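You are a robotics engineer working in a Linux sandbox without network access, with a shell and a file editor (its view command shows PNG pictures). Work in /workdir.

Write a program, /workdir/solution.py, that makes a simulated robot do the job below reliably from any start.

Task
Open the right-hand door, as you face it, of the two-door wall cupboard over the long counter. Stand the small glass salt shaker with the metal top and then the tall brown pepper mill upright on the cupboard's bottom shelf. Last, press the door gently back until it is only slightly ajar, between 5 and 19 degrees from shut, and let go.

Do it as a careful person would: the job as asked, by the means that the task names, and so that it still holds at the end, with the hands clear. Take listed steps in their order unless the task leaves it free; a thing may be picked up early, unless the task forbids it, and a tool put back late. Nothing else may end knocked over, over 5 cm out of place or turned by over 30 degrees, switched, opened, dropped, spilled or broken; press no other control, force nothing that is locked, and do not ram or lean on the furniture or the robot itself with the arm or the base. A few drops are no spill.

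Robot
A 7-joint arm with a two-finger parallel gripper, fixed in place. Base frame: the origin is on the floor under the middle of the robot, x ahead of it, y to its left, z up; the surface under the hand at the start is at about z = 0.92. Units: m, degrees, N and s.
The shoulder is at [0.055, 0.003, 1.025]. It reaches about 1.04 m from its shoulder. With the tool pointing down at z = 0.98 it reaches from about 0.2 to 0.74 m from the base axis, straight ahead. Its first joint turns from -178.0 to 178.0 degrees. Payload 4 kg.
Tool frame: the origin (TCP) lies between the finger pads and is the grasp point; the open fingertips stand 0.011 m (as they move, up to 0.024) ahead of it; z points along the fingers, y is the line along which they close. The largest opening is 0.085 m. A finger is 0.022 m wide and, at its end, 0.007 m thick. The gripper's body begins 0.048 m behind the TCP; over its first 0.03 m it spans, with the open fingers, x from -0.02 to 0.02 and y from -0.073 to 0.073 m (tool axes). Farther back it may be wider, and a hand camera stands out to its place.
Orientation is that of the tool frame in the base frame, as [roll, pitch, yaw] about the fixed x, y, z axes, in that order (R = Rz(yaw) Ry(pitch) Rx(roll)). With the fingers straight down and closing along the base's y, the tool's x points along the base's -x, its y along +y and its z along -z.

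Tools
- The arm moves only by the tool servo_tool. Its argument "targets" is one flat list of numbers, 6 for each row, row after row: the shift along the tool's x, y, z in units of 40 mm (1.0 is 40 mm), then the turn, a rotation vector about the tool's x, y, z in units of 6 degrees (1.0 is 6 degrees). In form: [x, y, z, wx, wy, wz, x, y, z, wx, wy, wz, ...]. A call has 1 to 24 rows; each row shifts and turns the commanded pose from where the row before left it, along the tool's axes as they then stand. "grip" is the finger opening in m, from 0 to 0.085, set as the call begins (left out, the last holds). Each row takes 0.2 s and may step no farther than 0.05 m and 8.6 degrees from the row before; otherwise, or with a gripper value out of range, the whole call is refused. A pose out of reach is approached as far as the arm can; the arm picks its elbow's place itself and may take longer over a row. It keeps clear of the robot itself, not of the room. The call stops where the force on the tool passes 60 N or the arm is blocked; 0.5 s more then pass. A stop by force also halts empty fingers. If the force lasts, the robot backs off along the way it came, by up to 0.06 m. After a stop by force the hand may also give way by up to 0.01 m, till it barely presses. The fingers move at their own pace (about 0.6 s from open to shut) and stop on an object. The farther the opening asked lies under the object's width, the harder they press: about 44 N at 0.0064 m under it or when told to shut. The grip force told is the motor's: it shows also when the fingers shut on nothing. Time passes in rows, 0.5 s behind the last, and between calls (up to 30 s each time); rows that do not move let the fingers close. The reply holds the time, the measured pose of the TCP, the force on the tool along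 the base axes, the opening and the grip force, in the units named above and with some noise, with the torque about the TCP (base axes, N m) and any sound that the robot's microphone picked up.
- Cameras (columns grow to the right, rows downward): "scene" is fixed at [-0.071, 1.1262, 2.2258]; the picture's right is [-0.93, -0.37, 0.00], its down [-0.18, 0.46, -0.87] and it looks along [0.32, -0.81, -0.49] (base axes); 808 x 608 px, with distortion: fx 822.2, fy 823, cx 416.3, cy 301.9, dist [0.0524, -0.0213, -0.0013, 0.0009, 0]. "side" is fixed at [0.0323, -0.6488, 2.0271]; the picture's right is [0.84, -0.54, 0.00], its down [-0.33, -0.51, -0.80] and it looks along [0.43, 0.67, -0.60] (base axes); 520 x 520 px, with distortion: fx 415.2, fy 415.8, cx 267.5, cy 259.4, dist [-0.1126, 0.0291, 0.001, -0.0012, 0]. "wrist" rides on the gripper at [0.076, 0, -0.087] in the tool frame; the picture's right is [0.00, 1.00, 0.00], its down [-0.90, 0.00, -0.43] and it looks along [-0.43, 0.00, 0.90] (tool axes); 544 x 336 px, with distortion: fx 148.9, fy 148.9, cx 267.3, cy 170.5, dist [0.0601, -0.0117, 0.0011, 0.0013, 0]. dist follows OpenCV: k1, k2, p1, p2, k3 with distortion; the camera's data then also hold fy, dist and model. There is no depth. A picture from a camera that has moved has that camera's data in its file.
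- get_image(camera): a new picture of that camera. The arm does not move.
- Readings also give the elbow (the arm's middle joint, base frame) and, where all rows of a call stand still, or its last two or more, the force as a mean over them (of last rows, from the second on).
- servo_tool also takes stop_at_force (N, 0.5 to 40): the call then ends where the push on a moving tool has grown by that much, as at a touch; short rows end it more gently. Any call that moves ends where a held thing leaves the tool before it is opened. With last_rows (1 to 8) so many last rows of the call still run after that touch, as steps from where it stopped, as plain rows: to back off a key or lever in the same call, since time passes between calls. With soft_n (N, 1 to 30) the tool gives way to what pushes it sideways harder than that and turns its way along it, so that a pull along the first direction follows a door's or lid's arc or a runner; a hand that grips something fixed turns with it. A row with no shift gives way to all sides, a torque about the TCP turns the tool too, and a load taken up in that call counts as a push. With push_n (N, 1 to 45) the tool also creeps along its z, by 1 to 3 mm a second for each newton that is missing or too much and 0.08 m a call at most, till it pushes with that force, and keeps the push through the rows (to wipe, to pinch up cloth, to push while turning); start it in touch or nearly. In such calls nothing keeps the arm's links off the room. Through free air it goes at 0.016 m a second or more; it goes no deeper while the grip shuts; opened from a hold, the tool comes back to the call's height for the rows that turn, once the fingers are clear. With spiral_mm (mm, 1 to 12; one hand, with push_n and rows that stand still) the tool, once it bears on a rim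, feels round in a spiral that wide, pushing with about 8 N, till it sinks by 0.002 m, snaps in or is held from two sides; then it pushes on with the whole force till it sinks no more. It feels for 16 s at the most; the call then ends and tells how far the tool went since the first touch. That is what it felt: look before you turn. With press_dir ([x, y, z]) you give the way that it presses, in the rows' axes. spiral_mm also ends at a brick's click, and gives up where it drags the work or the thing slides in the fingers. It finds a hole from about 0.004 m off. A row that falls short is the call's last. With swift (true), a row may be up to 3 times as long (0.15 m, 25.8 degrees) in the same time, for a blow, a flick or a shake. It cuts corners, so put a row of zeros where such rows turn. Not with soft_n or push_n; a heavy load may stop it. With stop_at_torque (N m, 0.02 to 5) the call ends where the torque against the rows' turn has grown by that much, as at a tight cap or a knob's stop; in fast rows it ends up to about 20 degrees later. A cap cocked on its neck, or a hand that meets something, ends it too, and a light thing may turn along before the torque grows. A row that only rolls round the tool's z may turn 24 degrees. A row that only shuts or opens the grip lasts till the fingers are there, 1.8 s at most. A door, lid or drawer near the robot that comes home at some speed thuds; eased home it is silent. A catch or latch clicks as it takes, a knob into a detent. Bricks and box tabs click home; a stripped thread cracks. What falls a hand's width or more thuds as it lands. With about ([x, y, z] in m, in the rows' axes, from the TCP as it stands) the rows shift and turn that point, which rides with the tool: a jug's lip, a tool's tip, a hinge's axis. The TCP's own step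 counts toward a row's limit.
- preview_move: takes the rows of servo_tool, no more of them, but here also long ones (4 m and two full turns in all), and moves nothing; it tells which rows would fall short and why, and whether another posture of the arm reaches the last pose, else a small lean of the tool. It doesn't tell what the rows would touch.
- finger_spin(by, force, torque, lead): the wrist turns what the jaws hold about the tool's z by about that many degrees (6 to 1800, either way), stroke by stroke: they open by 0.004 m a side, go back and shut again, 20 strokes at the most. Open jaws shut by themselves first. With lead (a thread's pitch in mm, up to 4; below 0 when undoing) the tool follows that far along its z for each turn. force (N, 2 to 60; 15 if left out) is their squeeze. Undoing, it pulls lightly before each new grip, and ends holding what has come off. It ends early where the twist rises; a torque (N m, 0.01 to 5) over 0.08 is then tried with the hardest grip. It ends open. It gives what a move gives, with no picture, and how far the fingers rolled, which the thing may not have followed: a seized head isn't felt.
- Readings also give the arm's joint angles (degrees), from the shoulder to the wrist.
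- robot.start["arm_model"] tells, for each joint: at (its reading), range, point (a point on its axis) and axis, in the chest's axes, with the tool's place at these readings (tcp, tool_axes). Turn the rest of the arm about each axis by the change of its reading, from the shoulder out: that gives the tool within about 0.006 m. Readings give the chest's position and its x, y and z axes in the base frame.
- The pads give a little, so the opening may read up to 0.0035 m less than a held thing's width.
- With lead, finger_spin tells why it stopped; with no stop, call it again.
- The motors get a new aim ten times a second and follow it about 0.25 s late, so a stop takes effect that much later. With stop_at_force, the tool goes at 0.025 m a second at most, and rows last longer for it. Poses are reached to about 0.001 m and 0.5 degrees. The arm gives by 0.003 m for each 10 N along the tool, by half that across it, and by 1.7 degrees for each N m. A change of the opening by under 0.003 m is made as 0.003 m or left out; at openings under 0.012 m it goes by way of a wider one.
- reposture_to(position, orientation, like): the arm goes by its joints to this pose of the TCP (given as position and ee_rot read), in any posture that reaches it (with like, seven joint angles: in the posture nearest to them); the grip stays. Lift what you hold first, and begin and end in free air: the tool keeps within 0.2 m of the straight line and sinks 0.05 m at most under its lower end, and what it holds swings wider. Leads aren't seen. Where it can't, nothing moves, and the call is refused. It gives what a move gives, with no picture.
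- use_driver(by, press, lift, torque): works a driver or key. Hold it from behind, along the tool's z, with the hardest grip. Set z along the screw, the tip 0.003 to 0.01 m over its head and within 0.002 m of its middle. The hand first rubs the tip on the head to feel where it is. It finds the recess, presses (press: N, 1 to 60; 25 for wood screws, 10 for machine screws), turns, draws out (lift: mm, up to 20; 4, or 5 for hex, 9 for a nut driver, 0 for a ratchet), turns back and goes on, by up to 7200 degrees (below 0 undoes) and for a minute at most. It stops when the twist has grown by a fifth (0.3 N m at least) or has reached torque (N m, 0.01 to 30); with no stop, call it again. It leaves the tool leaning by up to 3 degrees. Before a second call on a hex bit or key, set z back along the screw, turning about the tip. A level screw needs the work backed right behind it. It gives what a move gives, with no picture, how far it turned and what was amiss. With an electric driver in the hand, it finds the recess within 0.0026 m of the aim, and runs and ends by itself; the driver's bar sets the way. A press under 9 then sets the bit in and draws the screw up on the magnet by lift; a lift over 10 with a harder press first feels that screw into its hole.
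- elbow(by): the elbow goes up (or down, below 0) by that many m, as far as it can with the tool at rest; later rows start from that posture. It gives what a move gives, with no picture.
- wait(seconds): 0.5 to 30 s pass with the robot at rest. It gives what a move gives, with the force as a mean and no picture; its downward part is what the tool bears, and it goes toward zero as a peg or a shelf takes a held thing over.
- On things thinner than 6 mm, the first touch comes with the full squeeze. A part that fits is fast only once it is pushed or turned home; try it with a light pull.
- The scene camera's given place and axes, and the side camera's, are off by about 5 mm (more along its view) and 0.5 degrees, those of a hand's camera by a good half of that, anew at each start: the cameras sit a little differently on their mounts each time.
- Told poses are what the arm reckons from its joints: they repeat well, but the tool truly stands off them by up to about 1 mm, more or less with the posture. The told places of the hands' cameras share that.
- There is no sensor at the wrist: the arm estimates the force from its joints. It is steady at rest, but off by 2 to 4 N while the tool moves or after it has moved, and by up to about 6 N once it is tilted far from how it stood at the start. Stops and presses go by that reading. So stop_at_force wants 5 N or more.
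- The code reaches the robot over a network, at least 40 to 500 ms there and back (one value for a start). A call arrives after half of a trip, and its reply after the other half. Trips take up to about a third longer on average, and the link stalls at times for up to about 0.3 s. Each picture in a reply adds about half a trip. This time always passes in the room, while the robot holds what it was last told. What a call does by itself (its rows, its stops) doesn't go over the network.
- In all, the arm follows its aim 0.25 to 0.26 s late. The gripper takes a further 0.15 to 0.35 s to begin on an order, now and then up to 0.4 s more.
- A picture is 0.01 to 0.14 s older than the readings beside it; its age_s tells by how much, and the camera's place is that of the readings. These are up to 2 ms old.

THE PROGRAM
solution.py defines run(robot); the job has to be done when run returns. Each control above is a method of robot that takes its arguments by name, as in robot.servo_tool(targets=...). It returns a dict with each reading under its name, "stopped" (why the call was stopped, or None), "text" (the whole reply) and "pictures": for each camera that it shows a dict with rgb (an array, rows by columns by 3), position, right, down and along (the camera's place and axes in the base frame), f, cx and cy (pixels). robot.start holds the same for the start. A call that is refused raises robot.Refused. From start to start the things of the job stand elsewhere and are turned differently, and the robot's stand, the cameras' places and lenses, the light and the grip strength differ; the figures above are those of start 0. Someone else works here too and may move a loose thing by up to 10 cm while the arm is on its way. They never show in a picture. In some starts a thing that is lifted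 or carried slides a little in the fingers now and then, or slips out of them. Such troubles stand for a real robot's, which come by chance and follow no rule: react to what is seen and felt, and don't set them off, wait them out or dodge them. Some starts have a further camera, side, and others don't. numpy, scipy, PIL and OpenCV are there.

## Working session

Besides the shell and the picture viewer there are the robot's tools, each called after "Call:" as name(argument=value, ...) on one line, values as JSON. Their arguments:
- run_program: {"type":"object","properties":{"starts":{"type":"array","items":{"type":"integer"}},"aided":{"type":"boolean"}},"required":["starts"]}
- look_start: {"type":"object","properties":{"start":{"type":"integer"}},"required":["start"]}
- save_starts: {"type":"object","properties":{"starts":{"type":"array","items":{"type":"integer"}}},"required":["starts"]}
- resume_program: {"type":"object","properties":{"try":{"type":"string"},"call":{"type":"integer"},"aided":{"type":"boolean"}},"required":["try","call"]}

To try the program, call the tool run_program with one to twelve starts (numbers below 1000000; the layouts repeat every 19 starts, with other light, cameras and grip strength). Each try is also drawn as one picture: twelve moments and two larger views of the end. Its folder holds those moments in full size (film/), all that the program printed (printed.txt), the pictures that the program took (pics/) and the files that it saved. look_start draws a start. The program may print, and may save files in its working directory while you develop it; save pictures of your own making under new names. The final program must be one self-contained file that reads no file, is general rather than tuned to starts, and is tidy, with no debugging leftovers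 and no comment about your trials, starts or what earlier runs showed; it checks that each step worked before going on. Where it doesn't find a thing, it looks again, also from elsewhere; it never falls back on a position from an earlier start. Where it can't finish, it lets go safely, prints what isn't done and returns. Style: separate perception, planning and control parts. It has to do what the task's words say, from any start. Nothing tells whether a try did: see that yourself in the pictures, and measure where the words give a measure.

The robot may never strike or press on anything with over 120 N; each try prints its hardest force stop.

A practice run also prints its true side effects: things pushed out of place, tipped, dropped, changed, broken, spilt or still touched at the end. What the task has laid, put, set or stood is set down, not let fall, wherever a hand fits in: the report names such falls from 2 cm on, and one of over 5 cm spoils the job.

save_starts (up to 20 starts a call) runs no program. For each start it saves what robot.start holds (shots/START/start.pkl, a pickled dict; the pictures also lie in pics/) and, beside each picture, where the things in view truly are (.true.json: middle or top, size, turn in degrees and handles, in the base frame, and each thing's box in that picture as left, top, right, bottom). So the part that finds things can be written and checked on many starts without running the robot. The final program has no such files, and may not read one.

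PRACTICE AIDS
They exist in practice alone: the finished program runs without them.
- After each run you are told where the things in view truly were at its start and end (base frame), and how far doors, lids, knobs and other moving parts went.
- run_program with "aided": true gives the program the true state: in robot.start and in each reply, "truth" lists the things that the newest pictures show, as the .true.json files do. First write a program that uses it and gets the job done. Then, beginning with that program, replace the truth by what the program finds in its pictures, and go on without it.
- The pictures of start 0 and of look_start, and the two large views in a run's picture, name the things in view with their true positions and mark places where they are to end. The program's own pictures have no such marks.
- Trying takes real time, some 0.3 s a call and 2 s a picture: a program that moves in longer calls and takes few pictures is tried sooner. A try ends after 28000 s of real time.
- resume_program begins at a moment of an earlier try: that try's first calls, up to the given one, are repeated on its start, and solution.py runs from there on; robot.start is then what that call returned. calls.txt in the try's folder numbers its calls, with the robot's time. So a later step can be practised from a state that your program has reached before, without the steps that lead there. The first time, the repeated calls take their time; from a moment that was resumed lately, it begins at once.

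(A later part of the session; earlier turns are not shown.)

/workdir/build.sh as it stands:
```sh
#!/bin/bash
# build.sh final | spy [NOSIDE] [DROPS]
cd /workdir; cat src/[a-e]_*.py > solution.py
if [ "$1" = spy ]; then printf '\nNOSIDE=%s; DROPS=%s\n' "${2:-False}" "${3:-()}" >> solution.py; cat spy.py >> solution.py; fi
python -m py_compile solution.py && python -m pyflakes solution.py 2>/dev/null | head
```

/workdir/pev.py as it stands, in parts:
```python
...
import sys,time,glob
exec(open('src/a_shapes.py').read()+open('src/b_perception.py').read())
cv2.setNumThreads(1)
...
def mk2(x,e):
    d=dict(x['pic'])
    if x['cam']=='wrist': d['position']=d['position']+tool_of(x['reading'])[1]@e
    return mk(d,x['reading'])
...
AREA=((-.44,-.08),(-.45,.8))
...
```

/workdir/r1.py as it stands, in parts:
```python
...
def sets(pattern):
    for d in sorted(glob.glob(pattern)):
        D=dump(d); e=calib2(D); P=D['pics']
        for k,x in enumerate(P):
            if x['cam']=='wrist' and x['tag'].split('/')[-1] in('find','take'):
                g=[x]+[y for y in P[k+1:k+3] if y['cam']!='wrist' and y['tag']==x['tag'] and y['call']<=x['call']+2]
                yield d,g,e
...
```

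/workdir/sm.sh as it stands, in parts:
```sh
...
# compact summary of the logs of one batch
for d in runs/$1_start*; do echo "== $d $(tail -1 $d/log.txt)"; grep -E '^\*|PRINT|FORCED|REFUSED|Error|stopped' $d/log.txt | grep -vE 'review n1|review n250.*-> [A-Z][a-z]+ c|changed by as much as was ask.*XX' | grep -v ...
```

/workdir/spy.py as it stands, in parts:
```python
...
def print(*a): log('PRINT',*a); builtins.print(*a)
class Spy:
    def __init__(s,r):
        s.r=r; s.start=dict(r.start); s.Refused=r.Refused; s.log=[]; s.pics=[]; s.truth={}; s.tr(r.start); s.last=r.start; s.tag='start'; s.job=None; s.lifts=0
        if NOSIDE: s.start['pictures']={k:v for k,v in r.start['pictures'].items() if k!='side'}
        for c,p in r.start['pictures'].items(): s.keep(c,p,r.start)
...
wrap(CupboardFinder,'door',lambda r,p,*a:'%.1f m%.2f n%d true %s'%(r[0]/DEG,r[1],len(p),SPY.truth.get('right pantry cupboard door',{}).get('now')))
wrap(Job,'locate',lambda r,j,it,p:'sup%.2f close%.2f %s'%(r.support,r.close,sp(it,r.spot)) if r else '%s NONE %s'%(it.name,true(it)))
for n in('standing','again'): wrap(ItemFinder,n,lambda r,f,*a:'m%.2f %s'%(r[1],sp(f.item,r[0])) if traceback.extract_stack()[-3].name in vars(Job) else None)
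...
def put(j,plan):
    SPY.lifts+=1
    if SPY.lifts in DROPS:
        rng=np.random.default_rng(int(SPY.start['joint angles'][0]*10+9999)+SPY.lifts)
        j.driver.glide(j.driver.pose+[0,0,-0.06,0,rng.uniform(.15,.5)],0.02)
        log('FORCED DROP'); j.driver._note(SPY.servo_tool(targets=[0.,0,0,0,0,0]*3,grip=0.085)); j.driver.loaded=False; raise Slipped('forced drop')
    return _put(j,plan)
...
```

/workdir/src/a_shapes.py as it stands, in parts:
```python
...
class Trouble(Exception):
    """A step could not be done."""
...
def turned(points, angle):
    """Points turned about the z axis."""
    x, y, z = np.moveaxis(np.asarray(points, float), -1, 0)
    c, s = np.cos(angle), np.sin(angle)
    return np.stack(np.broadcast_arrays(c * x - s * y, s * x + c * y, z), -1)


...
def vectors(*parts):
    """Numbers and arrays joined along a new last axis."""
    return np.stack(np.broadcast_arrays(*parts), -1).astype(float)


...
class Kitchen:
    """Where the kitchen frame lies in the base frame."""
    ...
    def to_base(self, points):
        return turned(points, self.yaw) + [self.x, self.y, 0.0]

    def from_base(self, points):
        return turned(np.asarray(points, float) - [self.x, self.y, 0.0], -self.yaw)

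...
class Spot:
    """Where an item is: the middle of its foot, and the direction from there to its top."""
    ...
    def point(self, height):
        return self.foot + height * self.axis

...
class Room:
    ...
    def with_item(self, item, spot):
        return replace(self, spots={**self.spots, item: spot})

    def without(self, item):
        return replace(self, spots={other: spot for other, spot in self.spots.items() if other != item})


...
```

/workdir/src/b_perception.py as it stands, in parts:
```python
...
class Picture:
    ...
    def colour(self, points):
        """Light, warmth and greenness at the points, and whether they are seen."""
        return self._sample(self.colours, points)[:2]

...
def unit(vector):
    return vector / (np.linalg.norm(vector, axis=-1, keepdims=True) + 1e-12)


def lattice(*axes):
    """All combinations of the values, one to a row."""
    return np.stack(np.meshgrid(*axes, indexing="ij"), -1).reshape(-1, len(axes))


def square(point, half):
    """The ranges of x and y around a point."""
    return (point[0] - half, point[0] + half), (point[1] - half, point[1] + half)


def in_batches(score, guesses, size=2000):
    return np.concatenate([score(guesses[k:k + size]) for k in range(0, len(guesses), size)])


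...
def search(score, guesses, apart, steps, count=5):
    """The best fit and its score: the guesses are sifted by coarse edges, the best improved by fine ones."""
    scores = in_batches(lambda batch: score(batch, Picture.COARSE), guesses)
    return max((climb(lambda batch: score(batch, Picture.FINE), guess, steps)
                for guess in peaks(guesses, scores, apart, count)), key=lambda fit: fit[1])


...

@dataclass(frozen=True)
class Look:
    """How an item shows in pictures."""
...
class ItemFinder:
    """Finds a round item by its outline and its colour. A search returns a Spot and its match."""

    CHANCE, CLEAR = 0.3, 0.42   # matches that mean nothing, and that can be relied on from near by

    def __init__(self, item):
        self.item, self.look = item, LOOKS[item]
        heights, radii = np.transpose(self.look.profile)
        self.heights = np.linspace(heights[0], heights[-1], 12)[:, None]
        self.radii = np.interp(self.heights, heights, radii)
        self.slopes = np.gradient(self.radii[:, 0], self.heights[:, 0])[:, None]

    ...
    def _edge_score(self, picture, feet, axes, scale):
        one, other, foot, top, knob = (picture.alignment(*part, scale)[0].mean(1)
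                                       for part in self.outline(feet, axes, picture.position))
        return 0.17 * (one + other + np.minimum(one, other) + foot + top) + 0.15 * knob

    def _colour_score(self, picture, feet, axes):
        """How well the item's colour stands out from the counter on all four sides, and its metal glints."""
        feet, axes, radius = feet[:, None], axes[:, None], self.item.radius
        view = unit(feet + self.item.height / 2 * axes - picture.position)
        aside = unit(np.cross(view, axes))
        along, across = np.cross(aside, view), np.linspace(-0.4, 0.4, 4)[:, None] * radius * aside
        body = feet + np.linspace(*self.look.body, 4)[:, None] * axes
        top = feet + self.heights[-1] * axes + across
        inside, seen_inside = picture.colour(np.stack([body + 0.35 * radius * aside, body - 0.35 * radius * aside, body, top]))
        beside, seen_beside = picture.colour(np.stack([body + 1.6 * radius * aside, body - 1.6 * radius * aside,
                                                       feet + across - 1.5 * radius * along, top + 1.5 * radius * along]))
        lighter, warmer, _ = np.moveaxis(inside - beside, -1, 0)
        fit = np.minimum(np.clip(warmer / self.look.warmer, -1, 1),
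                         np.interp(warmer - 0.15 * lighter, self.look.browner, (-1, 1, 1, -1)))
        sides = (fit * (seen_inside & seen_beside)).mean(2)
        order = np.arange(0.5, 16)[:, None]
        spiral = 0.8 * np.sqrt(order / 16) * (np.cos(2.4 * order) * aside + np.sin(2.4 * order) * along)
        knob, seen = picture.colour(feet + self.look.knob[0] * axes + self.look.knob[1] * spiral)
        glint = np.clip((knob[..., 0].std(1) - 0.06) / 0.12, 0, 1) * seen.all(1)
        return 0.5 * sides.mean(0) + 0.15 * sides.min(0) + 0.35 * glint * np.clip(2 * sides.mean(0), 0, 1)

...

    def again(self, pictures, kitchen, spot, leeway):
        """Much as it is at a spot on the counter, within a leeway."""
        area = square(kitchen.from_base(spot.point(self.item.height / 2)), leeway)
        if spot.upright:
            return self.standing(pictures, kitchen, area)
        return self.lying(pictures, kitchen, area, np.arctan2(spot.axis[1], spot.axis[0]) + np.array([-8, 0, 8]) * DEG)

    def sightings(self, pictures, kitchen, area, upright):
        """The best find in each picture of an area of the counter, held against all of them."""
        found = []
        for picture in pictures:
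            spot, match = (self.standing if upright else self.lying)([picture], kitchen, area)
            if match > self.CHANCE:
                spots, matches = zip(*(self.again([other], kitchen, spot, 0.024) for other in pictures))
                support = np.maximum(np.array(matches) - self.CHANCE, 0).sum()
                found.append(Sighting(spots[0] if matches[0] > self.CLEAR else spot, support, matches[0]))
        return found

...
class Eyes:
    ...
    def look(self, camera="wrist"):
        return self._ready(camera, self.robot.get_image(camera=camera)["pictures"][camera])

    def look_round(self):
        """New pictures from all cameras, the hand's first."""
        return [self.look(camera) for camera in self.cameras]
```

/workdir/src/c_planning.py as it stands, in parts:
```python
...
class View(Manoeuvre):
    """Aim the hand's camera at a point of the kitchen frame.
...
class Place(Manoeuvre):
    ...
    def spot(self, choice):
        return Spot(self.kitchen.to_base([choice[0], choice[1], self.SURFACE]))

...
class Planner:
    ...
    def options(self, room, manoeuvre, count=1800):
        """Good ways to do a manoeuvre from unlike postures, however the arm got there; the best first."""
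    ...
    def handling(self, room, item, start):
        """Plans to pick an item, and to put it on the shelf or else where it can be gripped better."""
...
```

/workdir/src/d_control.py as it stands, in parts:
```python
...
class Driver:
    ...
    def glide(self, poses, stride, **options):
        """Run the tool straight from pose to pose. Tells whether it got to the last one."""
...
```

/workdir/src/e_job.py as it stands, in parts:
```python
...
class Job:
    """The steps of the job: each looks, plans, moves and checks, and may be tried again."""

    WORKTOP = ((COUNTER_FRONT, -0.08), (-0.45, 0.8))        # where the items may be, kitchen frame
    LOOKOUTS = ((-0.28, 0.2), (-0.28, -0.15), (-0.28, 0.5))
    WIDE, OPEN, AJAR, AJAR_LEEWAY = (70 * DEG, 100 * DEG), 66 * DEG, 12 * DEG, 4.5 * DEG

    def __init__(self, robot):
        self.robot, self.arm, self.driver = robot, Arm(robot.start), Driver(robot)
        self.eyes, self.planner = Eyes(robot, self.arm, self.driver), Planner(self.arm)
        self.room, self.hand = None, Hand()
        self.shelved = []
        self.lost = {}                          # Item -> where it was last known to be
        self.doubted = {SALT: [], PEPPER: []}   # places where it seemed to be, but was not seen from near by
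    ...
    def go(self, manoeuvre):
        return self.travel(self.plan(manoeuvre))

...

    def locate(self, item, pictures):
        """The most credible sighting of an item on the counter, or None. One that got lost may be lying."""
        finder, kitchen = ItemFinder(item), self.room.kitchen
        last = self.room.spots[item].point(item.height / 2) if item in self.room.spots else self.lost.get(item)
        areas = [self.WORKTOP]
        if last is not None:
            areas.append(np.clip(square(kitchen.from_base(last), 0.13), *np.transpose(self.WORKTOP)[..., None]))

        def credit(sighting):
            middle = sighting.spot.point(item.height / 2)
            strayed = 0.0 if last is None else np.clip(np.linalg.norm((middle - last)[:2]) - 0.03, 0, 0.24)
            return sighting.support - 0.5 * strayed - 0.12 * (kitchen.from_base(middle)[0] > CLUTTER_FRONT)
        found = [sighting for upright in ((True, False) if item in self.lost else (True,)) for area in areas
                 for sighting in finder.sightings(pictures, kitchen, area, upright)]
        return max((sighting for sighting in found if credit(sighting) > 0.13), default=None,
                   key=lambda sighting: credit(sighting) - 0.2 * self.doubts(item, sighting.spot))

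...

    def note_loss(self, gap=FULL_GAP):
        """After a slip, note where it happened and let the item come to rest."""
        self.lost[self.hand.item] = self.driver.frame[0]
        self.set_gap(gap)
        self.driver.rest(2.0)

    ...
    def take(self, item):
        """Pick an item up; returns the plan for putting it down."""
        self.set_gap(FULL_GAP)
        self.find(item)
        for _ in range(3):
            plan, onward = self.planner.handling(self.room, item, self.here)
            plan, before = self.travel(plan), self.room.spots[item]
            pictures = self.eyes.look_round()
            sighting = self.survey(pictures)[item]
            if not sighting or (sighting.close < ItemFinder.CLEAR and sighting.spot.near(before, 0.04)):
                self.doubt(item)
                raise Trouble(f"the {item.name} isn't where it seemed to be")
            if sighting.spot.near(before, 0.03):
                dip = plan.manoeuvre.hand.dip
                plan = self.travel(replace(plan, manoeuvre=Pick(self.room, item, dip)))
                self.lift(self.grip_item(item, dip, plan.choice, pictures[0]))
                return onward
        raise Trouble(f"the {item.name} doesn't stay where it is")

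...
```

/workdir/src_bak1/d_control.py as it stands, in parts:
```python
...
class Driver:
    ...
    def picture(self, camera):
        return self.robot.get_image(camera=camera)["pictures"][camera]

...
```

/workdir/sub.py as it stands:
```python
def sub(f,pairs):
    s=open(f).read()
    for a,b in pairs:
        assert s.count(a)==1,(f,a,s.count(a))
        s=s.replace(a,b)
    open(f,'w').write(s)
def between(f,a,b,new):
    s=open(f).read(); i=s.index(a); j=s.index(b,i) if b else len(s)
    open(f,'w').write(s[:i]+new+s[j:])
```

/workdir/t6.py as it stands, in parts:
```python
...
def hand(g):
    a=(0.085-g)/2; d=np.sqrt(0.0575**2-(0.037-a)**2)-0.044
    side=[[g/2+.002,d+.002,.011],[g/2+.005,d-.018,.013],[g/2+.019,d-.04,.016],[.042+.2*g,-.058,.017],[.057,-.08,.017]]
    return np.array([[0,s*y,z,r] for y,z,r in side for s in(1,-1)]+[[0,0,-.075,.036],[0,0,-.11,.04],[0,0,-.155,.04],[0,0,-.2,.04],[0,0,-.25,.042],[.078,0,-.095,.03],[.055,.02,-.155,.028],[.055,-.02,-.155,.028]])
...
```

```bash
cd /workdir && grep -E '^\*|PRINT|FORCED' runs/013_start70/log.txt | grep -vE 'review|plan |locate.*pepp' | sed -E 's/np\.float64//g; s/ [0-9.]+s$//' | cut -c1-140 | head -60; grep -hE '^\* (standing|again|lying)' runs/01[0-3]*/log.txt | awk '{print $3,$4}' | sort -k2,2 -k1,1 | awk '{a[$2]=a[$2]" "$1} END{for(k in a) print k,a[k]}' | sed 's/m0//g'
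```

```text
* kitchen ('err', array([-0.7,  7. ,  0.3])) m0.84
* locate sup0.82 close0.43 salt [0.564 0.073 0.964] up true ([0.56, 0.074, 0.964], 0)
* refined ('err', array([0.6, 2.3, 0.2])) m0.33
* door 87.8 m0.27 n3 true 87.6
* locate sup0.66 close0.00 salt [0.58  0.062 0.964] up true ([0.56, 0.074, 0.964], 0)
* handling dip 14 Pick c1.3 L2 E0 [1.25  0.    0.139 0.617 0.   ] | Place c5.6 L1 E0 [ 0.063  0.297 -0.06   0.   ]
* locate sup0.84 close0.47 salt [0.56  0.075 0.964] up true ([0.56, 0.074, 0.964], 0)
* standing m0.68 salt [0.56  0.074 0.964] up true ([0.56, 0.074, 0.964], 0)
* standing m0.58 salt [0.56  0.074 0.964] up true ([0.56, 0.074, 0.964], 0)
PRINT Trouble: the item slipped out of the fingers.
* locate sup0.63 close0.03 salt [0.581 0.066 0.964] up true ([0.561, 0.077, 0.964], 0)
* handling dip 14 Pick c0.7 L1 E0 [1.39  0.    0.115 0.604 0.   ] | Place c5.2 L2 E0 [0.064 0.307 0.025 0.005]
* locate sup0.82 close0.43 salt [0.56  0.078 0.964] up true ([0.561, 0.077, 0.964], 0)
* standing m0.67 salt [0.56  0.078 0.964] up true ([0.561, 0.077, 0.964], 0)
* standing m0.55 salt [0.56  0.078 0.964] up true ([0.561, 0.077, 0.964], 0)
FORCED DROP
PRINT Trouble: forced drop.
* locate sup0.75 close0.46 salt [0.546 0.048 0.964] up true ([0.547, 0.047, 0.964], 0)
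* handling dip 14 Pick c1.4 L2 E0 [1.533 0.    0.09  0.597 0.   ] | Place c6.3 L1 E0 [ 0.082  0.292 -0.118  0.03 ]
* locate sup0.73 close0.39 salt [0.543 0.039 0.964] up true ([0.547, 0.047, 0.964], 0)
PRINT Trouble: the salt shaker isn't where it seemed to be.
* locate sup0.74 close0.40 salt [0.542 0.042 0.964] up true ([0.547, 0.047, 0.964], 0)
* locate sup0.88 close0.53 salt [0.548 0.05  0.964] up true ([0.547, 0.047, 0.964], 0)
* locate sup0.92 close0.59 salt [0.547 0.05  0.964] up true ([0.547, 0.047, 0.964], 0)
* locate sup0.77 close0.56 salt [0.546 0.072 0.938] lie89 true ([0.547, 0.047, 0.964], 0)
* handling dip 8 Pick c5.1 L3 E1 [1.551 0.    0.142 1.578 0.007] | Place c9.6 L2 E0 [0.094 0.309 0.09  0.005]
* locate sup1.00 close0.67 salt [0.544 0.044 0.964] up true ([0.547, 0.047, 0.964], 0)
* handling dip 14 Pick c1.7 L2 E0 [1.57  0.    0.091 0.651 0.   ] | Place c6.3 L1 E0 [ 0.079  0.283 -0.231  0.017]
* locate sup0.72 close0.39 salt [0.544 0.042 0.964] up true ([0.547, 0.047, 0.964], 0)
PRINT Trouble: the salt shaker isn't where it seemed to be.
* locate sup0.42 close0.35 salt [0.575 0.029 0.938] lie145 true ([0.547, 0.047, 0.964], 0)
* handling dip 8 Pick c4.5 L2 E1 [2.528 0.    0.124 1.827 0.003] | Place c9.4 L3 E0 [ 0.1    0.298 -0.006  0.   ]
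* locate sup0.99 close0.63 salt [0.549 0.045 0.964] up true ([0.547, 0.047, 0.964], 0)
* handling dip 14 Pick c1.7 L2 E0 [1.471 0.    0.107 0.671 0.   ] | Place c6.1 L1 E0 [ 0.078  0.284 -0.211  0.013]
* locate sup0.47 close0.36 salt [0.575 0.029 0.938] lie146 true ([0.547, 0.047, 0.964], 0)
* handling dip 8 Pick c6.0 L6 E1 [2.541 0.    0.126 1.689 0.   ] | Place c11.5 L2 E0 [0.09  0.309 0.136 0.003]
* locate sup0.95 close0.61 salt [0.549 0.045 0.964] up true ([0.547, 0.047, 0.964], 0)
PRINT Trouble: the salt shaker doesn't stay where it is.
* locate sup0.94 close0.62 salt [0.549 0.045 0.964] up true ([0.547, 0.047, 0.964], 0)
* locate sup0.59 close0.46 salt [0.569 0.064 0.938] lie-144 true ([0.547, 0.047, 0.964], 0)
* handling dip 3 Pick c5.2 L3 E0 [-2.514  0.     0.148  1.915  0.007] | Place c12.4 L3 E0 [0.085 0.308 0.177 0.002]
* locate sup0.87 close0.55 salt [0.549 0.048 0.964] up true ([0.547, 0.047, 0.964], 0)
* handling dip 14 Pick c2.8 L2 E0 [-0.677  0.     0.136  0.784  0.   ] | Place c7.0 L1 E0 [ 0.072  0.293 -0.1    0.   ]
* locate sup0.39 close0.29 salt [0.47  0.273 0.938] lie-40 true ([0.547, 0.047, 0.964], 0)
* handling dip 8 Pick c5.4 L3 E2 [-0.705  0.     0.137  1.565  0.01 ] | Place c9.8 L2 E0 [0.1   0.306 0.056 0.   ]
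* locate sup0.60 close0.50 salt [0.485 0.273 0.938] lie137 true ([0.547, 0.047, 0.964], 0)
PRINT Trouble: the salt shaker doesn't stay where it is.
* locate sup0.62 close0.50 salt [0.485 0.273 0.938] lie138 true ([0.547, 0.047, 0.964], 0)
* handling dip 8 Pick c5.2 L2 E0 [2.404 0.    0.137 1.588 0.004] | Place c10.7 L2 E0 [ 0.1    0.298 -0.076  0.   ]
* locate sup0.53 close0.46 salt [0.48  0.272 0.938] lie141 true ([0.547, 0.047, 0.964], 0)
* lying m0.44 salt [0.464 0.289 0.938] lie-43 true ([0.547, 0.047, 0.964], 0)
PRINT Trouble: the salt shaker is no longer in front of the hand.
* locate sup0.38 close0.27 salt [0.575 0.029 0.938] lie146 true ([0.547, 0.047, 0.964], 0)
* handling dip 8 Pick c3.5 L1 E0 [2.541 0.    0.132 1.777 0.   ] | Place c8.6 L3 E0 [ 0.097  0.293 -0.076  0.   ]
* locate sup0.98 close0.64 salt [0.549 0.045 0.964] up true ([0.547, 0.047, 0.964], 0)
* handling dip 8 Pick c3.0 L2 E0 [1.373 0.    0.121 0.588 0.   ] | Place c5.8 L1 E0 [ 0.1    0.299 -0.015  0.   ]
* locate sup0.92 close0.56 salt [0.545 0.048 0.964] up true ([0.547, 0.047, 0.964], 0)
* standing m0.50 salt [0.547 0.049 0.964] up true ([0.547, 0.047, 0.964], 0)
* standing m0.53 salt [0.546 0.049 0.964] up true ([0.547, 0.047, 0.964], 0)
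* held drop 0.0568 m0.20 was 0.0520 true ((0.0568), 1)
pepp  .42 .43 .45 .45 .45 .45 .46 .46 .46 .47 .48 .49 .50 .50 .50 .51 .52 .72 .74 .75 .75 .77 .77 .78 .78 .78 .79 .79 .79 .80 .81 .81 .81 .81 .81 .82 .82 .82 .83 .83 .83 .84 .84 .86 .88 .89 .90 .91
salt  .21 .22 .24 .24 .25 .26 .27 .27 .28 .28 .29 .29 .29 .30 .30 .30 .33 .34 .35 .35 .40 .44 .50 .52 .53 .55 .56 .57 .58 .58 .58 .59 .59 .59 .59 .60 .60 .61 .62 .62 .63 .63 .63 .63 .65 .66 .67 .67 .68 .68 .69 .69 .69 .69 .69 .69 .70 .70 .70 .70 .71 .71 .71 .72 .74 .74 .75 .75
```

```bash
cd /workdir && rm -rf src_bak3 && cp -r src src_bak3 && cat > ed.py <<'E'
from sub import *
f='src/b_perception.py'
between(f,"    def _colour_score(self, picture, feet, axes):","    def again(self, pictures",'''    def _patches(self, picture, feet, axes):
        """Points within the item's four sides and just beyond them, and on its knob, as a camera sees them."""
        feet, axes, radius = feet[:, None], axes[:, None], self.item.radius
        view = unit(feet + self.item.height / 2 * axes - picture.position)
        aside = unit(np.cross(view, axes))
        along, across = np.cross(aside, view), np.linspace(-0.4, 0.4, 4)[:, None] * radius * aside
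        body = feet + np.linspace(*self.look.body, 4)[:, None] * axes
        top = feet + self.heights[-1] * axes + across
        order = np.arange(0.5, 16)[:, None]
        spiral = 0.8 * np.sqrt(order / 16) * (np.cos(2.4 * order) * aside + np.sin(2.4 * order) * along)
        return (np.stack([body + 0.35 * radius * aside, body - 0.35 * radius * aside, body, top]),
                np.stack([body + 1.6 * radius * aside, body - 1.6 * radius * aside,
                          feet + across - 1.5 * radius * along, top + 1.5 * radius * along]),
                feet + self.look.knob[0] * axes + self.look.knob[1] * spiral)

    def _colour_score(self, picture, feet, axes, ground=None):
        """How well the item's colour stands out on all four sides, and its metal glints.

        With the ground's colour given, it counts against the item where something else surrounds it.
        """
        (inside, seen_inside), (beside, seen_beside), (knob, seen_knob) = map(
            picture.colour, self._patches(picture, feet, axes))
        lighter, warmer, _ = np.moveaxis(inside - beside, -1, 0)
        fit = np.minimum(np.clip(warmer / self.look.warmer, -1, 1),
                         np.interp(warmer - 0.15 * lighter, self.look.browner, (-1, 1, 1, -1)))
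        sides = (fit * (seen_inside & seen_beside)).mean(2)
        glint = np.clip((knob[..., 0].std(1) - 0.06) / 0.12, 0, 1) * seen_knob.all(1)
        score = 0.2 * sides.mean(0) + 0.06 * sides.min(0) + 0.14 * glint * np.clip(2 * sides.mean(0), 0, 1)
        if ground is not None:
            lighter, warmer, _ = np.moveaxis(beside - ground, -1, 0)
            foreign = np.clip(np.maximum((np.abs(lighter) - 0.35) / 0.3, (warmer - 0.06) / 0.07), 0, 1)
            score -= 0.5 * (foreign * seen_beside).mean((0, 2))
        return score

    def _search(self, pictures, place, guesses, apart, steps, tint, count=4):
        """place turns guesses into feet and axes; tint scores the colours in a picture for these."""
        def score(batch, scale):
            placed = place(batch)
            return np.mean([self._edge_score(picture, *placed, scale) + tint(picture, *placed) for picture in pictures], 0)
        if len(guesses) > 4000:
            likeness = in_batches(lambda batch: tint(pictures[0], *place(batch)), guesses)
            guesses = guesses[np.argsort(-likeness)[:4000]]
        guess, match = search(score, guesses, apart, steps, count)
        return Spot(*(values[0] for values in place(guess[None]))), match

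    def standing(self, pictures, kitchen, area, level=COUNTER_Z):
        """Upright in an area of the kitchen frame, given as the ranges of x and y."""
        def place(guesses):
            return kitchen.to_base(vectors(*guesses.T, level)), np.tile(UP, (len(guesses), 1))

        def tint(*placed):
            return self._colour_score(*placed) if level == COUNTER_Z else 0.0
        guesses = lattice(*(np.arange(low, high + 0.001, 0.006) for low, high in area))
        return self._search(pictures, place, guesses, 0.02, (0.003, 0.003), tint)

    def lying(self, pictures, kitchen, area, headings=np.arange(0, 360, 10) * DEG):
        """On its side on the counter, with its middle in the area and its top along one of the headings."""
        grounds = {picture: counter_colour(picture, kitchen) for picture in pictures}

        def place(guesses):
            axes = turned([np.cos(self.look.droop), 0.0, -np.sin(self.look.droop)], guesses[:, 2])
            below = kitchen.to_base(vectors(*guesses.T[:2], COUNTER_Z + self.item.radius))
            return below - axes * [1.0, 1.0, 0.0] * self.item.height / 2, axes

        def tint(picture, feet, axes):
            return self._colour_score(picture, feet, axes, grounds[picture])
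        guesses = lattice(*(np.arange(low, high + 0.001, 0.008) for low, high in area), headings)
        return self._search(pictures, place, guesses, (0.03, 0.03, 60 * DEG), (0.003, 0.003, 3 * DEG), tint, 8)

''')
sub(f,[('''@dataclass(frozen=True)
class Look:''','''def counter_colour(picture, kitchen):
    """The usual colour of the free part of the counter, or None where too little of it is seen."""
    points = lattice(np.arange(COUNTER_FRONT + 0.02, CLUTTER_FRONT, 0.02), np.arange(-0.45, 0.8, 0.02), [COUNTER_Z])
    colours, seen = picture.colour(kitchen.to_base(points))
    return np.median(colours[seen], axis=0) if seen.sum() > 30 else None


@dataclass(frozen=True)
class Look:'''),
("CHANCE, CLEAR = 0.3, 0.42   # matches that mean nothing, and that can be relied on from near by",
 "CHANCE, FAIR, CLEAR = 0.3, 0.35, 0.42   # matches that mean nothing, something, and enough from near by"),
("spots[0] if matches[0] > self.CLEAR else spot","spots[0] if matches[0] > self.FAIR else spot")])
f='src/e_job.py'
between(f,"    def locate(self, item, pictures):","    def note_loss(",'''    def locate(self, item, pictures, least):
        """The most credible sighting of an item on the counter, or None. One that got lost may be lying."""
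        finder, kitchen = ItemFinder(item), self.room.kitchen
        last = self.room.spots[item].point(item.height / 2) if item in self.room.spots else self.lost.get(item)
        areas = [self.WORKTOP]
        if last is not None:
            areas.append(np.clip(square(kitchen.from_base(last), 0.13), *np.transpose(self.WORKTOP)[..., None]))

        def credit(sighting):
            middle = sighting.spot.point(item.height / 2)
            strayed = 0.0 if last is None else np.clip(np.linalg.norm((middle - last)[:2]) - 0.03, 0, 0.24)
            cluttered = kitchen.from_base(middle)[0] > CLUTTER_FRONT - 0.02
            return sighting.support - 0.4 * strayed - cluttered * (0.25 if sighting.spot.upright else 0.1)
        found = [sighting for upright in ((True, False) if item in self.lost else (True,)) for area in areas
                 for sighting in finder.sightings(pictures, kitchen, area, upright)]
        return max((sighting for sighting in found if credit(sighting) > least), default=None,
                   key=lambda sighting: credit(sighting) - 0.15 * self.doubts(item, sighting.spot))

    def doubts(self, item, spot):
        return sum(np.linalg.norm(spot.point(item.height / 2) - place) < 0.06 for place in self.doubted[item])

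    def doubt(self, item):
        """Give up an item's place, since a closer look doesn't bear it out."""
        self.lost[item] = self.room.spots[item].point(item.height / 2)
        self.doubted[item].append(self.lost[item])
        self.room = self.room.without(item)

    def survey(self, pictures, least=FAINT):
        """Bring the places of the items on the counter up to date; returns their sightings."""
        sightings = {item: self.locate(item, pictures, least if item in self.lost else self.FAINT)
                     for item in (SALT, PEPPER) if item not in self.shelved and item is not self.hand.item}
        for item, sighting in sightings.items():
            if sighting:
                self.room = self.room.with_item(item, sighting.spot)
        return sightings

    def find(self, item):
        """Look from where the hand is, and then from over the counter till both items' places are known.

        For an item that got lost, a faint sighting is only taken once no lookout has given a plain one.
        """
        looks = [(lookout, self.FAINT) for lookout in (None, *self.LOOKOUTS)]
        if item in self.lost:
            near = np.clip(self.room.kitchen.from_base(self.lost[item])[:2], (-0.35, -0.3), (-0.2, 0.6))
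            looks = [(lookout, self.PLAIN) for lookout in (None, near, *self.LOOKOUTS)] + [(near, self.FAINT)] + looks[1:]
        for lookout, least in looks:
            if lookout is not None:
                view = View(self.room, (*lookout, COUNTER_Z), (-130 * DEG, 130 * DEG), (35 * DEG, 75 * DEG), (0.29, 0.38))
                if not self.planner.options(self.room, view):
                    continue
                self.go(view)
            self.survey(self.eyes.look_round(), least)
            if len(self.room.spots) == 2:
                return
        if item not in self.room.spots:
            raise Trouble(f"the {item.name} isn't seen")

''')
sub(f,[("    WIDE, OPEN, AJAR,","    FAINT, PLAIN, CERTAIN = 0.12, 0.33, 0.55                # degrees of support for a sighting\n    WIDE, OPEN, AJAR,"),
('''            plan, onward = self.planner.handling(self.room, item, self.here)
''','''            try:
                plan, onward = self.planner.handling(self.room, item, self.here)
            except Trouble:
                self.doubt(item)
                raise
'''),
('''            if not sighting or (sighting.close < ItemFinder.CLEAR and sighting.spot.near(before, 0.04)):
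''','''            if not sighting or (sighting.close < ItemFinder.CLEAR and sighting.support < self.CERTAIN
                                and sighting.spot.near(before, 0.04)):
''')])
sub('spy.py',[("lambda r,j,it,p:'sup","lambda r,j,it,p,least:'sup")])
E
python ed.py && ./build.sh final && cat > r6.py <<'E'
# run locate-like on the look_round sets
exec(open('r1.py').read().split("if __name__")[0])
part=int(sys.argv[1]); seen={}
for n,(d,g,e) in enumerate(list(sets('runs/010_start53'))+list(sets('runs/012_start64'))+list(sets('runs/013*'))):
    key=(d,tuple(np.round(g[0]['reading']['position'],2)))
    if key in seen: continue
    seen[key]=1
    if sum(k[0]==d for k in seen)>9 or len(seen)%2!=part: continue
    K=Kitchen(*g[0]['kitchen']); P=[mk2(x,e) for x in g]
    for it in(SALT,PEPPER):
        t=g[-1]['truth'][it.name]
        if t['centre'][2]>1.1 or t['centre'][2]<.9 or (it is PEPPER and t['tilt']<30 and n%4): continue
        F=ItemFinder(it); o=''; t0=time.time()
        S=[s for up in(True,False) for area in(AREA,np.clip(square(K.from_base(t['centre']),.13),*np.transpose(AREA)[...,None])) for s in F.sightings(P,K,area,up)]
        def lab(s):
            err=np.linalg.norm(s.spot.point(it.height/2)-t['centre']); return 'T' if err<.035 and s.spot.upright==(t['tilt']<30) else 'n' if err<.09 else 'F'
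        for L,up in(('T',None),('n',None),('F',True),('F',False)):
            C=[s for s in S if lab(s)==L and up in(None,s.spot.upright)]
            if C:
                s=max(C,key=lambda s:s.support); o+=' | %s%s %.2f %.2f'%(L,'u' if s.spot.upright else 'l',s.support,s.close)+(' x%.2f'%K.from_base(s.spot.point(it.height/2))[0] if L=='F' else '')
            else: o+=' | -'
        print(it.name[:4],d[-2:],'%3d'%g[0]['call'],'L' if t['tilt']>30 else 'U',o,'%.0fs'%(time.time()-t0),flush=True)
E
(python r6.py 0 > o1.txt & python r6.py 1 > o2.txt; wait); sort o1.txt o2.txt
```

```text
pepp 53  21 U  | Tu 1.12 0.00 | nl 0.12 0.00 | - | Fl 0.48 0.00 x-0.34 6s
pepp 53  55 U  | Tu 0.55 0.20 | nl 0.18 0.03 | - | - 6s
pepp 64  23 U  | Tu 0.19 0.00 | - | - | - 4s
pepp 64  48 U  | Tu 0.44 0.10 | - | - | - 4s
pepp 64  74 U  | Tu 0.45 0.32 | - | - | - 4s
pepp 68  38 U  | Tu 0.63 0.87 | - | - | Fl 0.05 0.23 x-0.22 6s
pepp 68  80 L  | Tl 0.40 0.00 | - | - | - 6s
pepp 68  85 L  | Tl 1.42 0.81 | nu 0.12 0.28 | Fu 0.09 0.39 x-0.27 | - 6s
pepp 68  90 L  | Tl 1.28 0.70 | nu 0.23 0.48 | - | - 6s
pepp 69  29 U  | Tu 1.63 0.90 | nl 0.34 0.33 | - | - 7s
pepp 70  22 U  | Tu 0.95 0.00 | nl 0.33 0.00 | - | - 6s
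pepp 70  55 U  | Tu 0.45 0.01 | nl 0.32 0.02 | - | - 6s
pepp 70  71 U  | Tu 1.40 0.72 | nl 0.32 0.12 | - | - 7s
pepp 71  26 U  | Tu 1.07 0.51 | nl 0.44 0.15 | - | - 6s
pepp 72  20 U  | Tu 1.14 0.00 | nl 0.48 0.00 | - | Fl 0.31 0.00 x-0.34 7s
pepp 72  67 U  | Tu 1.11 0.00 | - | - | Fl 0.43 0.00 x-0.29 7s
pepp 72  84 L  | Tl 1.37 0.59 | nu 0.17 0.47 | - | - 7s
pepp 72  89 L  | Tl 1.65 0.87 | nu 0.19 0.49 | - | - 7s
salt 53  21 U  | Tu 0.41 0.03 | nl 0.38 0.00 | Fu 0.24 0.00 x-0.14 | Fl 0.08 0.00 x-0.12 6s
salt 53  27 U  | Tu 0.71 0.56 | nl 0.49 0.40 | Fu 0.13 0.00 x-0.13 | Fl 0.08 0.00 x-0.12 6s
salt 53  37 L  | Tl 0.54 0.46 | nu 0.22 0.39 | Fu 0.25 0.00 x-0.14 | Fl 0.07 0.00 x-0.12 6s
salt 53  43 L  | Tl 0.75 0.66 | nu 0.48 0.66 | Fu 0.27 0.39 x-0.14 | Fl 0.05 0.00 x-0.12 6s
salt 53  55 L  | Tl 0.83 0.72 | nu 0.42 0.62 | Fu 0.21 0.35 x-0.14 | Fl 0.06 0.00 x-0.12 6s
salt 53  59 L  | Tl 0.80 0.69 | nu 0.46 0.67 | Fu 0.30 0.36 x-0.14 | Fl 0.06 0.18 x-0.12 6s
salt 64  23 U  | Tu 0.31 0.00 | nl 0.31 0.00 | - | - 4s
salt 64  31 U  | Tu 0.24 0.54 | nl 0.18 0.48 | Fu 0.07 0.00 x-0.09 | - 4s
salt 64  37 U  | Tu 0.29 0.26 | nl 0.23 0.20 | Fu 0.17 0.47 x-0.15 | Fl 0.13 0.43 x-0.10 4s
salt 64  45 U  | Tu 0.30 0.25 | nl 0.25 0.18 | Fu 0.19 0.49 x-0.15 | Fl 0.22 0.45 x-0.10 4s
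salt 64  48 U  | Tu 0.30 0.29 | nl 0.25 0.16 | Fu 0.21 0.51 x-0.15 | Fl 0.22 0.44 x-0.10 4s
salt 64  59 U  | Tu 0.29 0.26 | nl 0.25 0.19 | Fu 0.21 0.51 x-0.15 | Fl 0.22 0.45 x-0.10 4s
salt 64  67 U  | Tu 0.29 0.29 | nl 0.22 0.18 | Fu 0.17 0.47 x-0.15 | Fl 0.12 0.42 x-0.10 4s
salt 64  74 U  | Tu 0.27 0.25 | nl 0.24 0.14 | Fu 0.09 0.39 x-0.09 | Fl 0.05 0.35 x-0.10 4s
salt 66  21 U  | Tu 0.19 0.00 | - | Fu 0.11 0.00 x-0.10 | Fl 0.13 0.00 x-0.27 6s
salt 66  25 U  | Tu 0.65 0.58 | nl 0.31 0.45 | - | Fl 0.12 -0.03 x-0.27 6s
salt 66  36 L  | Tl 0.03 0.00 | - | Fu 0.12 0.02 x-0.27 | Fl 0.12 0.07 x-0.27 6s
salt 68  19 U  | Tu 0.43 0.00 | nl 0.36 0.00 | Fu 0.24 0.00 x-0.15 | - 6s
salt 68  26 U  | Tu 0.62 0.52 | nl 0.33 0.21 | Fu 0.25 0.34 x-0.15 | - 6s
salt 68  38 U  | Tu 0.67 0.53 | nl 0.35 0.20 | Fu 0.24 0.31 x-0.15 | - 6s
salt 68  43 U  | Tu 0.50 0.45 | nl 0.29 0.25 | Fu 0.24 0.30 x-0.15 | Fl 0.02 0.32 x-0.11 6s
salt 69  22 U  | Tu 0.36 0.00 | nl 0.24 0.00 | Fu 0.25 0.00 x-0.14 | Fl 0.08 0.00 x-0.14 6s
salt 69  29 U  | Tu 0.64 0.61 | nl 0.22 0.29 | Fu 0.31 0.32 x-0.14 | Fl 0.09 0.24 x-0.14 6s
salt 69  40 U  | Tu 0.16 0.05 | nl 0.08 0.10 | Fu 0.32 0.17 x-0.14 | Fl 0.11 0.26 x-0.14 6s
salt 70  22 U  | Tu 0.66 0.00 | nl 0.46 0.00 | - | - 7s
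salt 70  27 U  | Tu 0.84 0.47 | nl 0.48 0.25 | - | - 6s
salt 70  39 U  | Tu 0.63 0.04 | nl 0.47 0.00 | - | - 6s
salt 70  43 U  | Tu 0.82 0.43 | nl 0.50 0.26 | - | - 7s
salt 70  55 U  | Tu 0.69 0.40 | nl 0.43 0.15 | - | Fl 0.13 0.43 x-0.46 6s
salt 70  60 U  | Tu 0.73 0.39 | nl 0.42 0.23 | - | - 7s
salt 70  67 U  | Tu 0.88 0.53 | nl 0.43 0.24 | - | - 7s
salt 70  71 U  | Tu 0.92 0.59 | nl 0.41 0.22 | - | - 7s
salt 70  75 U  | Tu 0.94 0.59 | nl 0.44 0.19 | - | - 7s
salt 71  22 U  | Tu 0.41 0.00 | nl 0.34 0.00 | Fu 0.08 0.00 x-0.34 | Fl 0.16 0.00 x-0.34 6s
salt 71  26 U  | Tu 0.65 0.52 | nl 0.33 0.22 | Fu 0.08 0.15 x-0.34 | Fl 0.16 0.07 x-0.34 6s
salt 71  41 L  | - | - | Fu 0.15 0.03 x-0.14 | Fl 0.15 0.39 x-0.14 6s
salt 72  20 U  | Tu 0.86 0.00 | nl 0.55 0.00 | - | - 6s
salt 72  28 U  | Tu 1.08 0.50 | nl 0.61 0.34 | - | - 7s
salt 72  40 L  | Tl 0.89 0.00 | nu 0.48 0.01 | Fu 0.11 0.10 x-0.14 | Fl 0.04 0.33 x-0.10 7s
salt 72  46 L  | Tl 1.25 0.65 | nu 0.86 0.69 | - | - 7s
```

```bash
cd /workdir && grep -B3 -E 'slipped out' runs/0*/log.txt | grep -vE '^\-\-|PRINT' | sed -E 's/runs\/(...)_start([0-9]+)\/log.txt/\1 \2/' | cut -c1-200
```

```text
010 53-  32 servo t82 grip_item r10 {'stop_at_force': 10} [0.3264, 0.2031, 0.9725] F [1.1, 1.3, 2.1] g 0.0852 0.1 [126 -63 116 120 159 -55 -57]  
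010 53-  33 servo t85 grip_item r4 {'grip': 0.0} [0.3264, 0.203, 0.9727] F [1.3, 1.2, 1.8] g 0.0372 26.7 [126 -63 116 120 159 -55 -57]  
010 53-  34 servo t87 grip_item r15  [0.3615, 0.2026, 1.091] F [1.9, 2.4, 1.1] g 0.0 21.2 [124 -51 107 109 151 -68 -69] stopped in row 10: the held thing left the tool; the commanded pose is 
010 53-  50 servo t124 grip_item r10 {'stop_at_force': 10} [0.3959, 0.2688, 0.947] F [1.4, -0.2, -0.6] g 0.07 0.1 [  75   40   60   88  152  -81 -138]  
010 53-  51 servo t126 grip_item r4 {'grip': 0.0} [0.3963, 0.2689, 0.9468] F [1.2, 0.2, -0.1] g 0.038 26.0 [  75   40   60   88  152  -82 -138]  
010 53-  52 servo t130 grip_item r14  [0.3966, 0.2686, 1.1391] F [0.5, 0.3, 1.2] g 0.0272 0.1 [  70   32   63   60  157 -112 -144] stopped in row 14: the held thing left the tool; the commanded pose i
013 66-  33 servo t81 set_gap r4 {'grip': 0.085} [0.3698, -0.4199, 1.1829] F [-0.9, 0.9, -1.0] g 0.0847 0.0 [ 46 -58  98 100 -38  47 103]  
013 66-  34 wait t84 note_loss r0 {'seconds': 2.0} [0.3698, -0.4199, 1.1829] F [-1.1, 1.0, -0.8] g 0.0847 0.0 [ 46 -58  98 100 -38  47 103]  
013 66-  35 servo t85 lift r1  [0.3711, -0.419, 1.1821] F [-2.0, 0.4, -0.5] g 0.0847 0.0 [ 46 -58  98 100 -38  47 103]  
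013 70-  36 servo t97 set_gap r4 {'grip': 0.085} [0.5606, 0.074, 1.0452] F [3.1, 1.4, -1.6] g 0.0849 0.0 [ -56  100 -121   91   45   67   48]  
013 70-  37 wait t100 note_loss r0 {'seconds': 2.0} [0.5606, 0.074, 1.0452] F [3.2, 1.4, -1.6] g 0.0849 0.0 [ -56  100 -121   91   45   67   48]  
013 70-  38 servo t102 lift r8  [0.5593, 0.074, 1.1824] F [2.9, 0.0, -2.0] g 0.0849 0.1 [ -53   86 -128   81   38   71   41]  grep: warning: stray \ before -
grep: warning: stray \ before -
```

```bash
cd /workdir && grep -E 'left the tool' runs/0*/log.txt | cut -c1-220; grep -hE '^\* held' runs/01*/log.txt | awk '{print $4,$7,$9}' | tr '\n' ';'
```

```text
runs/010_start53/log.txt:  34 servo t87 grip_item r15  [0.3615, 0.2026, 1.091] F [1.9, 2.4, 1.1] g 0.0 21.2 [124 -51 107 109 151 -68 -69] stopped in row 10: the held thing left the tool; the commanded pose is 
runs/010_start53/log.txt:  52 servo t130 grip_item r14  [0.3966, 0.2686, 1.1391] F [0.5, 0.3, 1.2] g 0.0272 0.1 [  70   32   63   60  157 -112 -144] stopped in row 14: the held thing left the tool; the commanded pose is 
runs/013_start66/log.txt:  32 servo t79 lift r16  [0.37, -0.4196, 1.1829] F [-0.6, 0.4, -0.9] g 0.0 32.8 [ 46 -58  98 100 -38  47 103] stopped in row 16: the held thing left the tool; the commanded pose is thud
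runs/013_start70/log.txt:  35 servo t95 lift r14  [0.5608, 0.074, 1.0451] F [2.4, 1.0, -2.5] g 0.0044 2.2 [ -56  100 -121   91   45   67   48] stopped in row 6: the held thing left the tool; the commanded pose is  
0.0495 0.0520 (np.float64(0.0526),;0.0852 0.0850 (np.float64(0.0862),;0.0464 0.0520 (np.float64(0.0489),;0.0954 0.0850 (np.float64(0.095),;0.0752 0.0520 (np.float64(0.0517),;0.0523 0.0520 (np.float64(0.0523),;0.0835 0.0850 (np.float64(0.0848),;0.0538 0.0520 (np.float64(0.0533),;0.0842 0.0850 (np.float64(0.0848),;0.0528 0.0520 (np.float64(0.0526),;0.0891 0.0850 (np.float64(0.0895),;0.0523 0.0520 (np.float64(0.0529),;0.0832 0.0850 (np.float64(0.0848),;0.0479 0.0520 (np.float64(0.0531),;0.0853 0.0850 (np.float64(0.0851),;0.0476 0.0520 (np.float64(0.0519),;0.1568 0.0850 (np.float64(0.1483),;0.0511 0.0520 (np.float64(0.0516),;0.0828 0.0850 (np.float64(0.0838),;0.0532 0.0520 (np.float64(0.0526),;0.0896 0.0850 (np.float64(0.0912),;0.0534 0.0520 (np.float64(0.0526),;0.0836 0.0850 (np.float64(0.084),;0.0527 0.0520 (np.float64(0.0514),;0.0833 0.0850 (np.float64(0.084),;0.0535 0.0520 (np.float64(0.0525),;0.0851 0.0850 (np.float64(0.085),;0.0516 0.0520 (np.float64(0.0527),;0.0843 0.0850 (np.float64(0.0856),;0.0794 0.0520 (np.float64(0.0522),;0.0514 0.0520 (np.float64(0.0518),;0.0841 0.0850 (np.float64(0.0851),;0.0517 0.0520 (np.float64(0.0515),;0.0805 0.0850 (np.float64(0.0818),;0.0568 0.0520 (np.float64(0.0568),;0.0460 0.0520 (np.float64(0.0523),;0.0867 0.0850 (np.float64(0.0877),;
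```

```bash
cd /workdir && cat > ed.py <<'E'
from sub import *
sub('spy.py',[("if NOSIDE: s.start","if NOSIDE is True or (NOSIDE==2 and int(abs(r.start['joint angles'][0])*10+.5)%2): s.start"),
("j.driver.glide(j.driver.pose+[0,0,-0.06,0,rng.uniform(.15,.5)],0.02)","j.driver.glide(j.driver.pose+[0,0,-0.07,0,rng.uniform(.05,.25)],0.02)")])
E
python ed.py && ./build.sh spy 2 "(1,3)"
```

```text
(no output)
```

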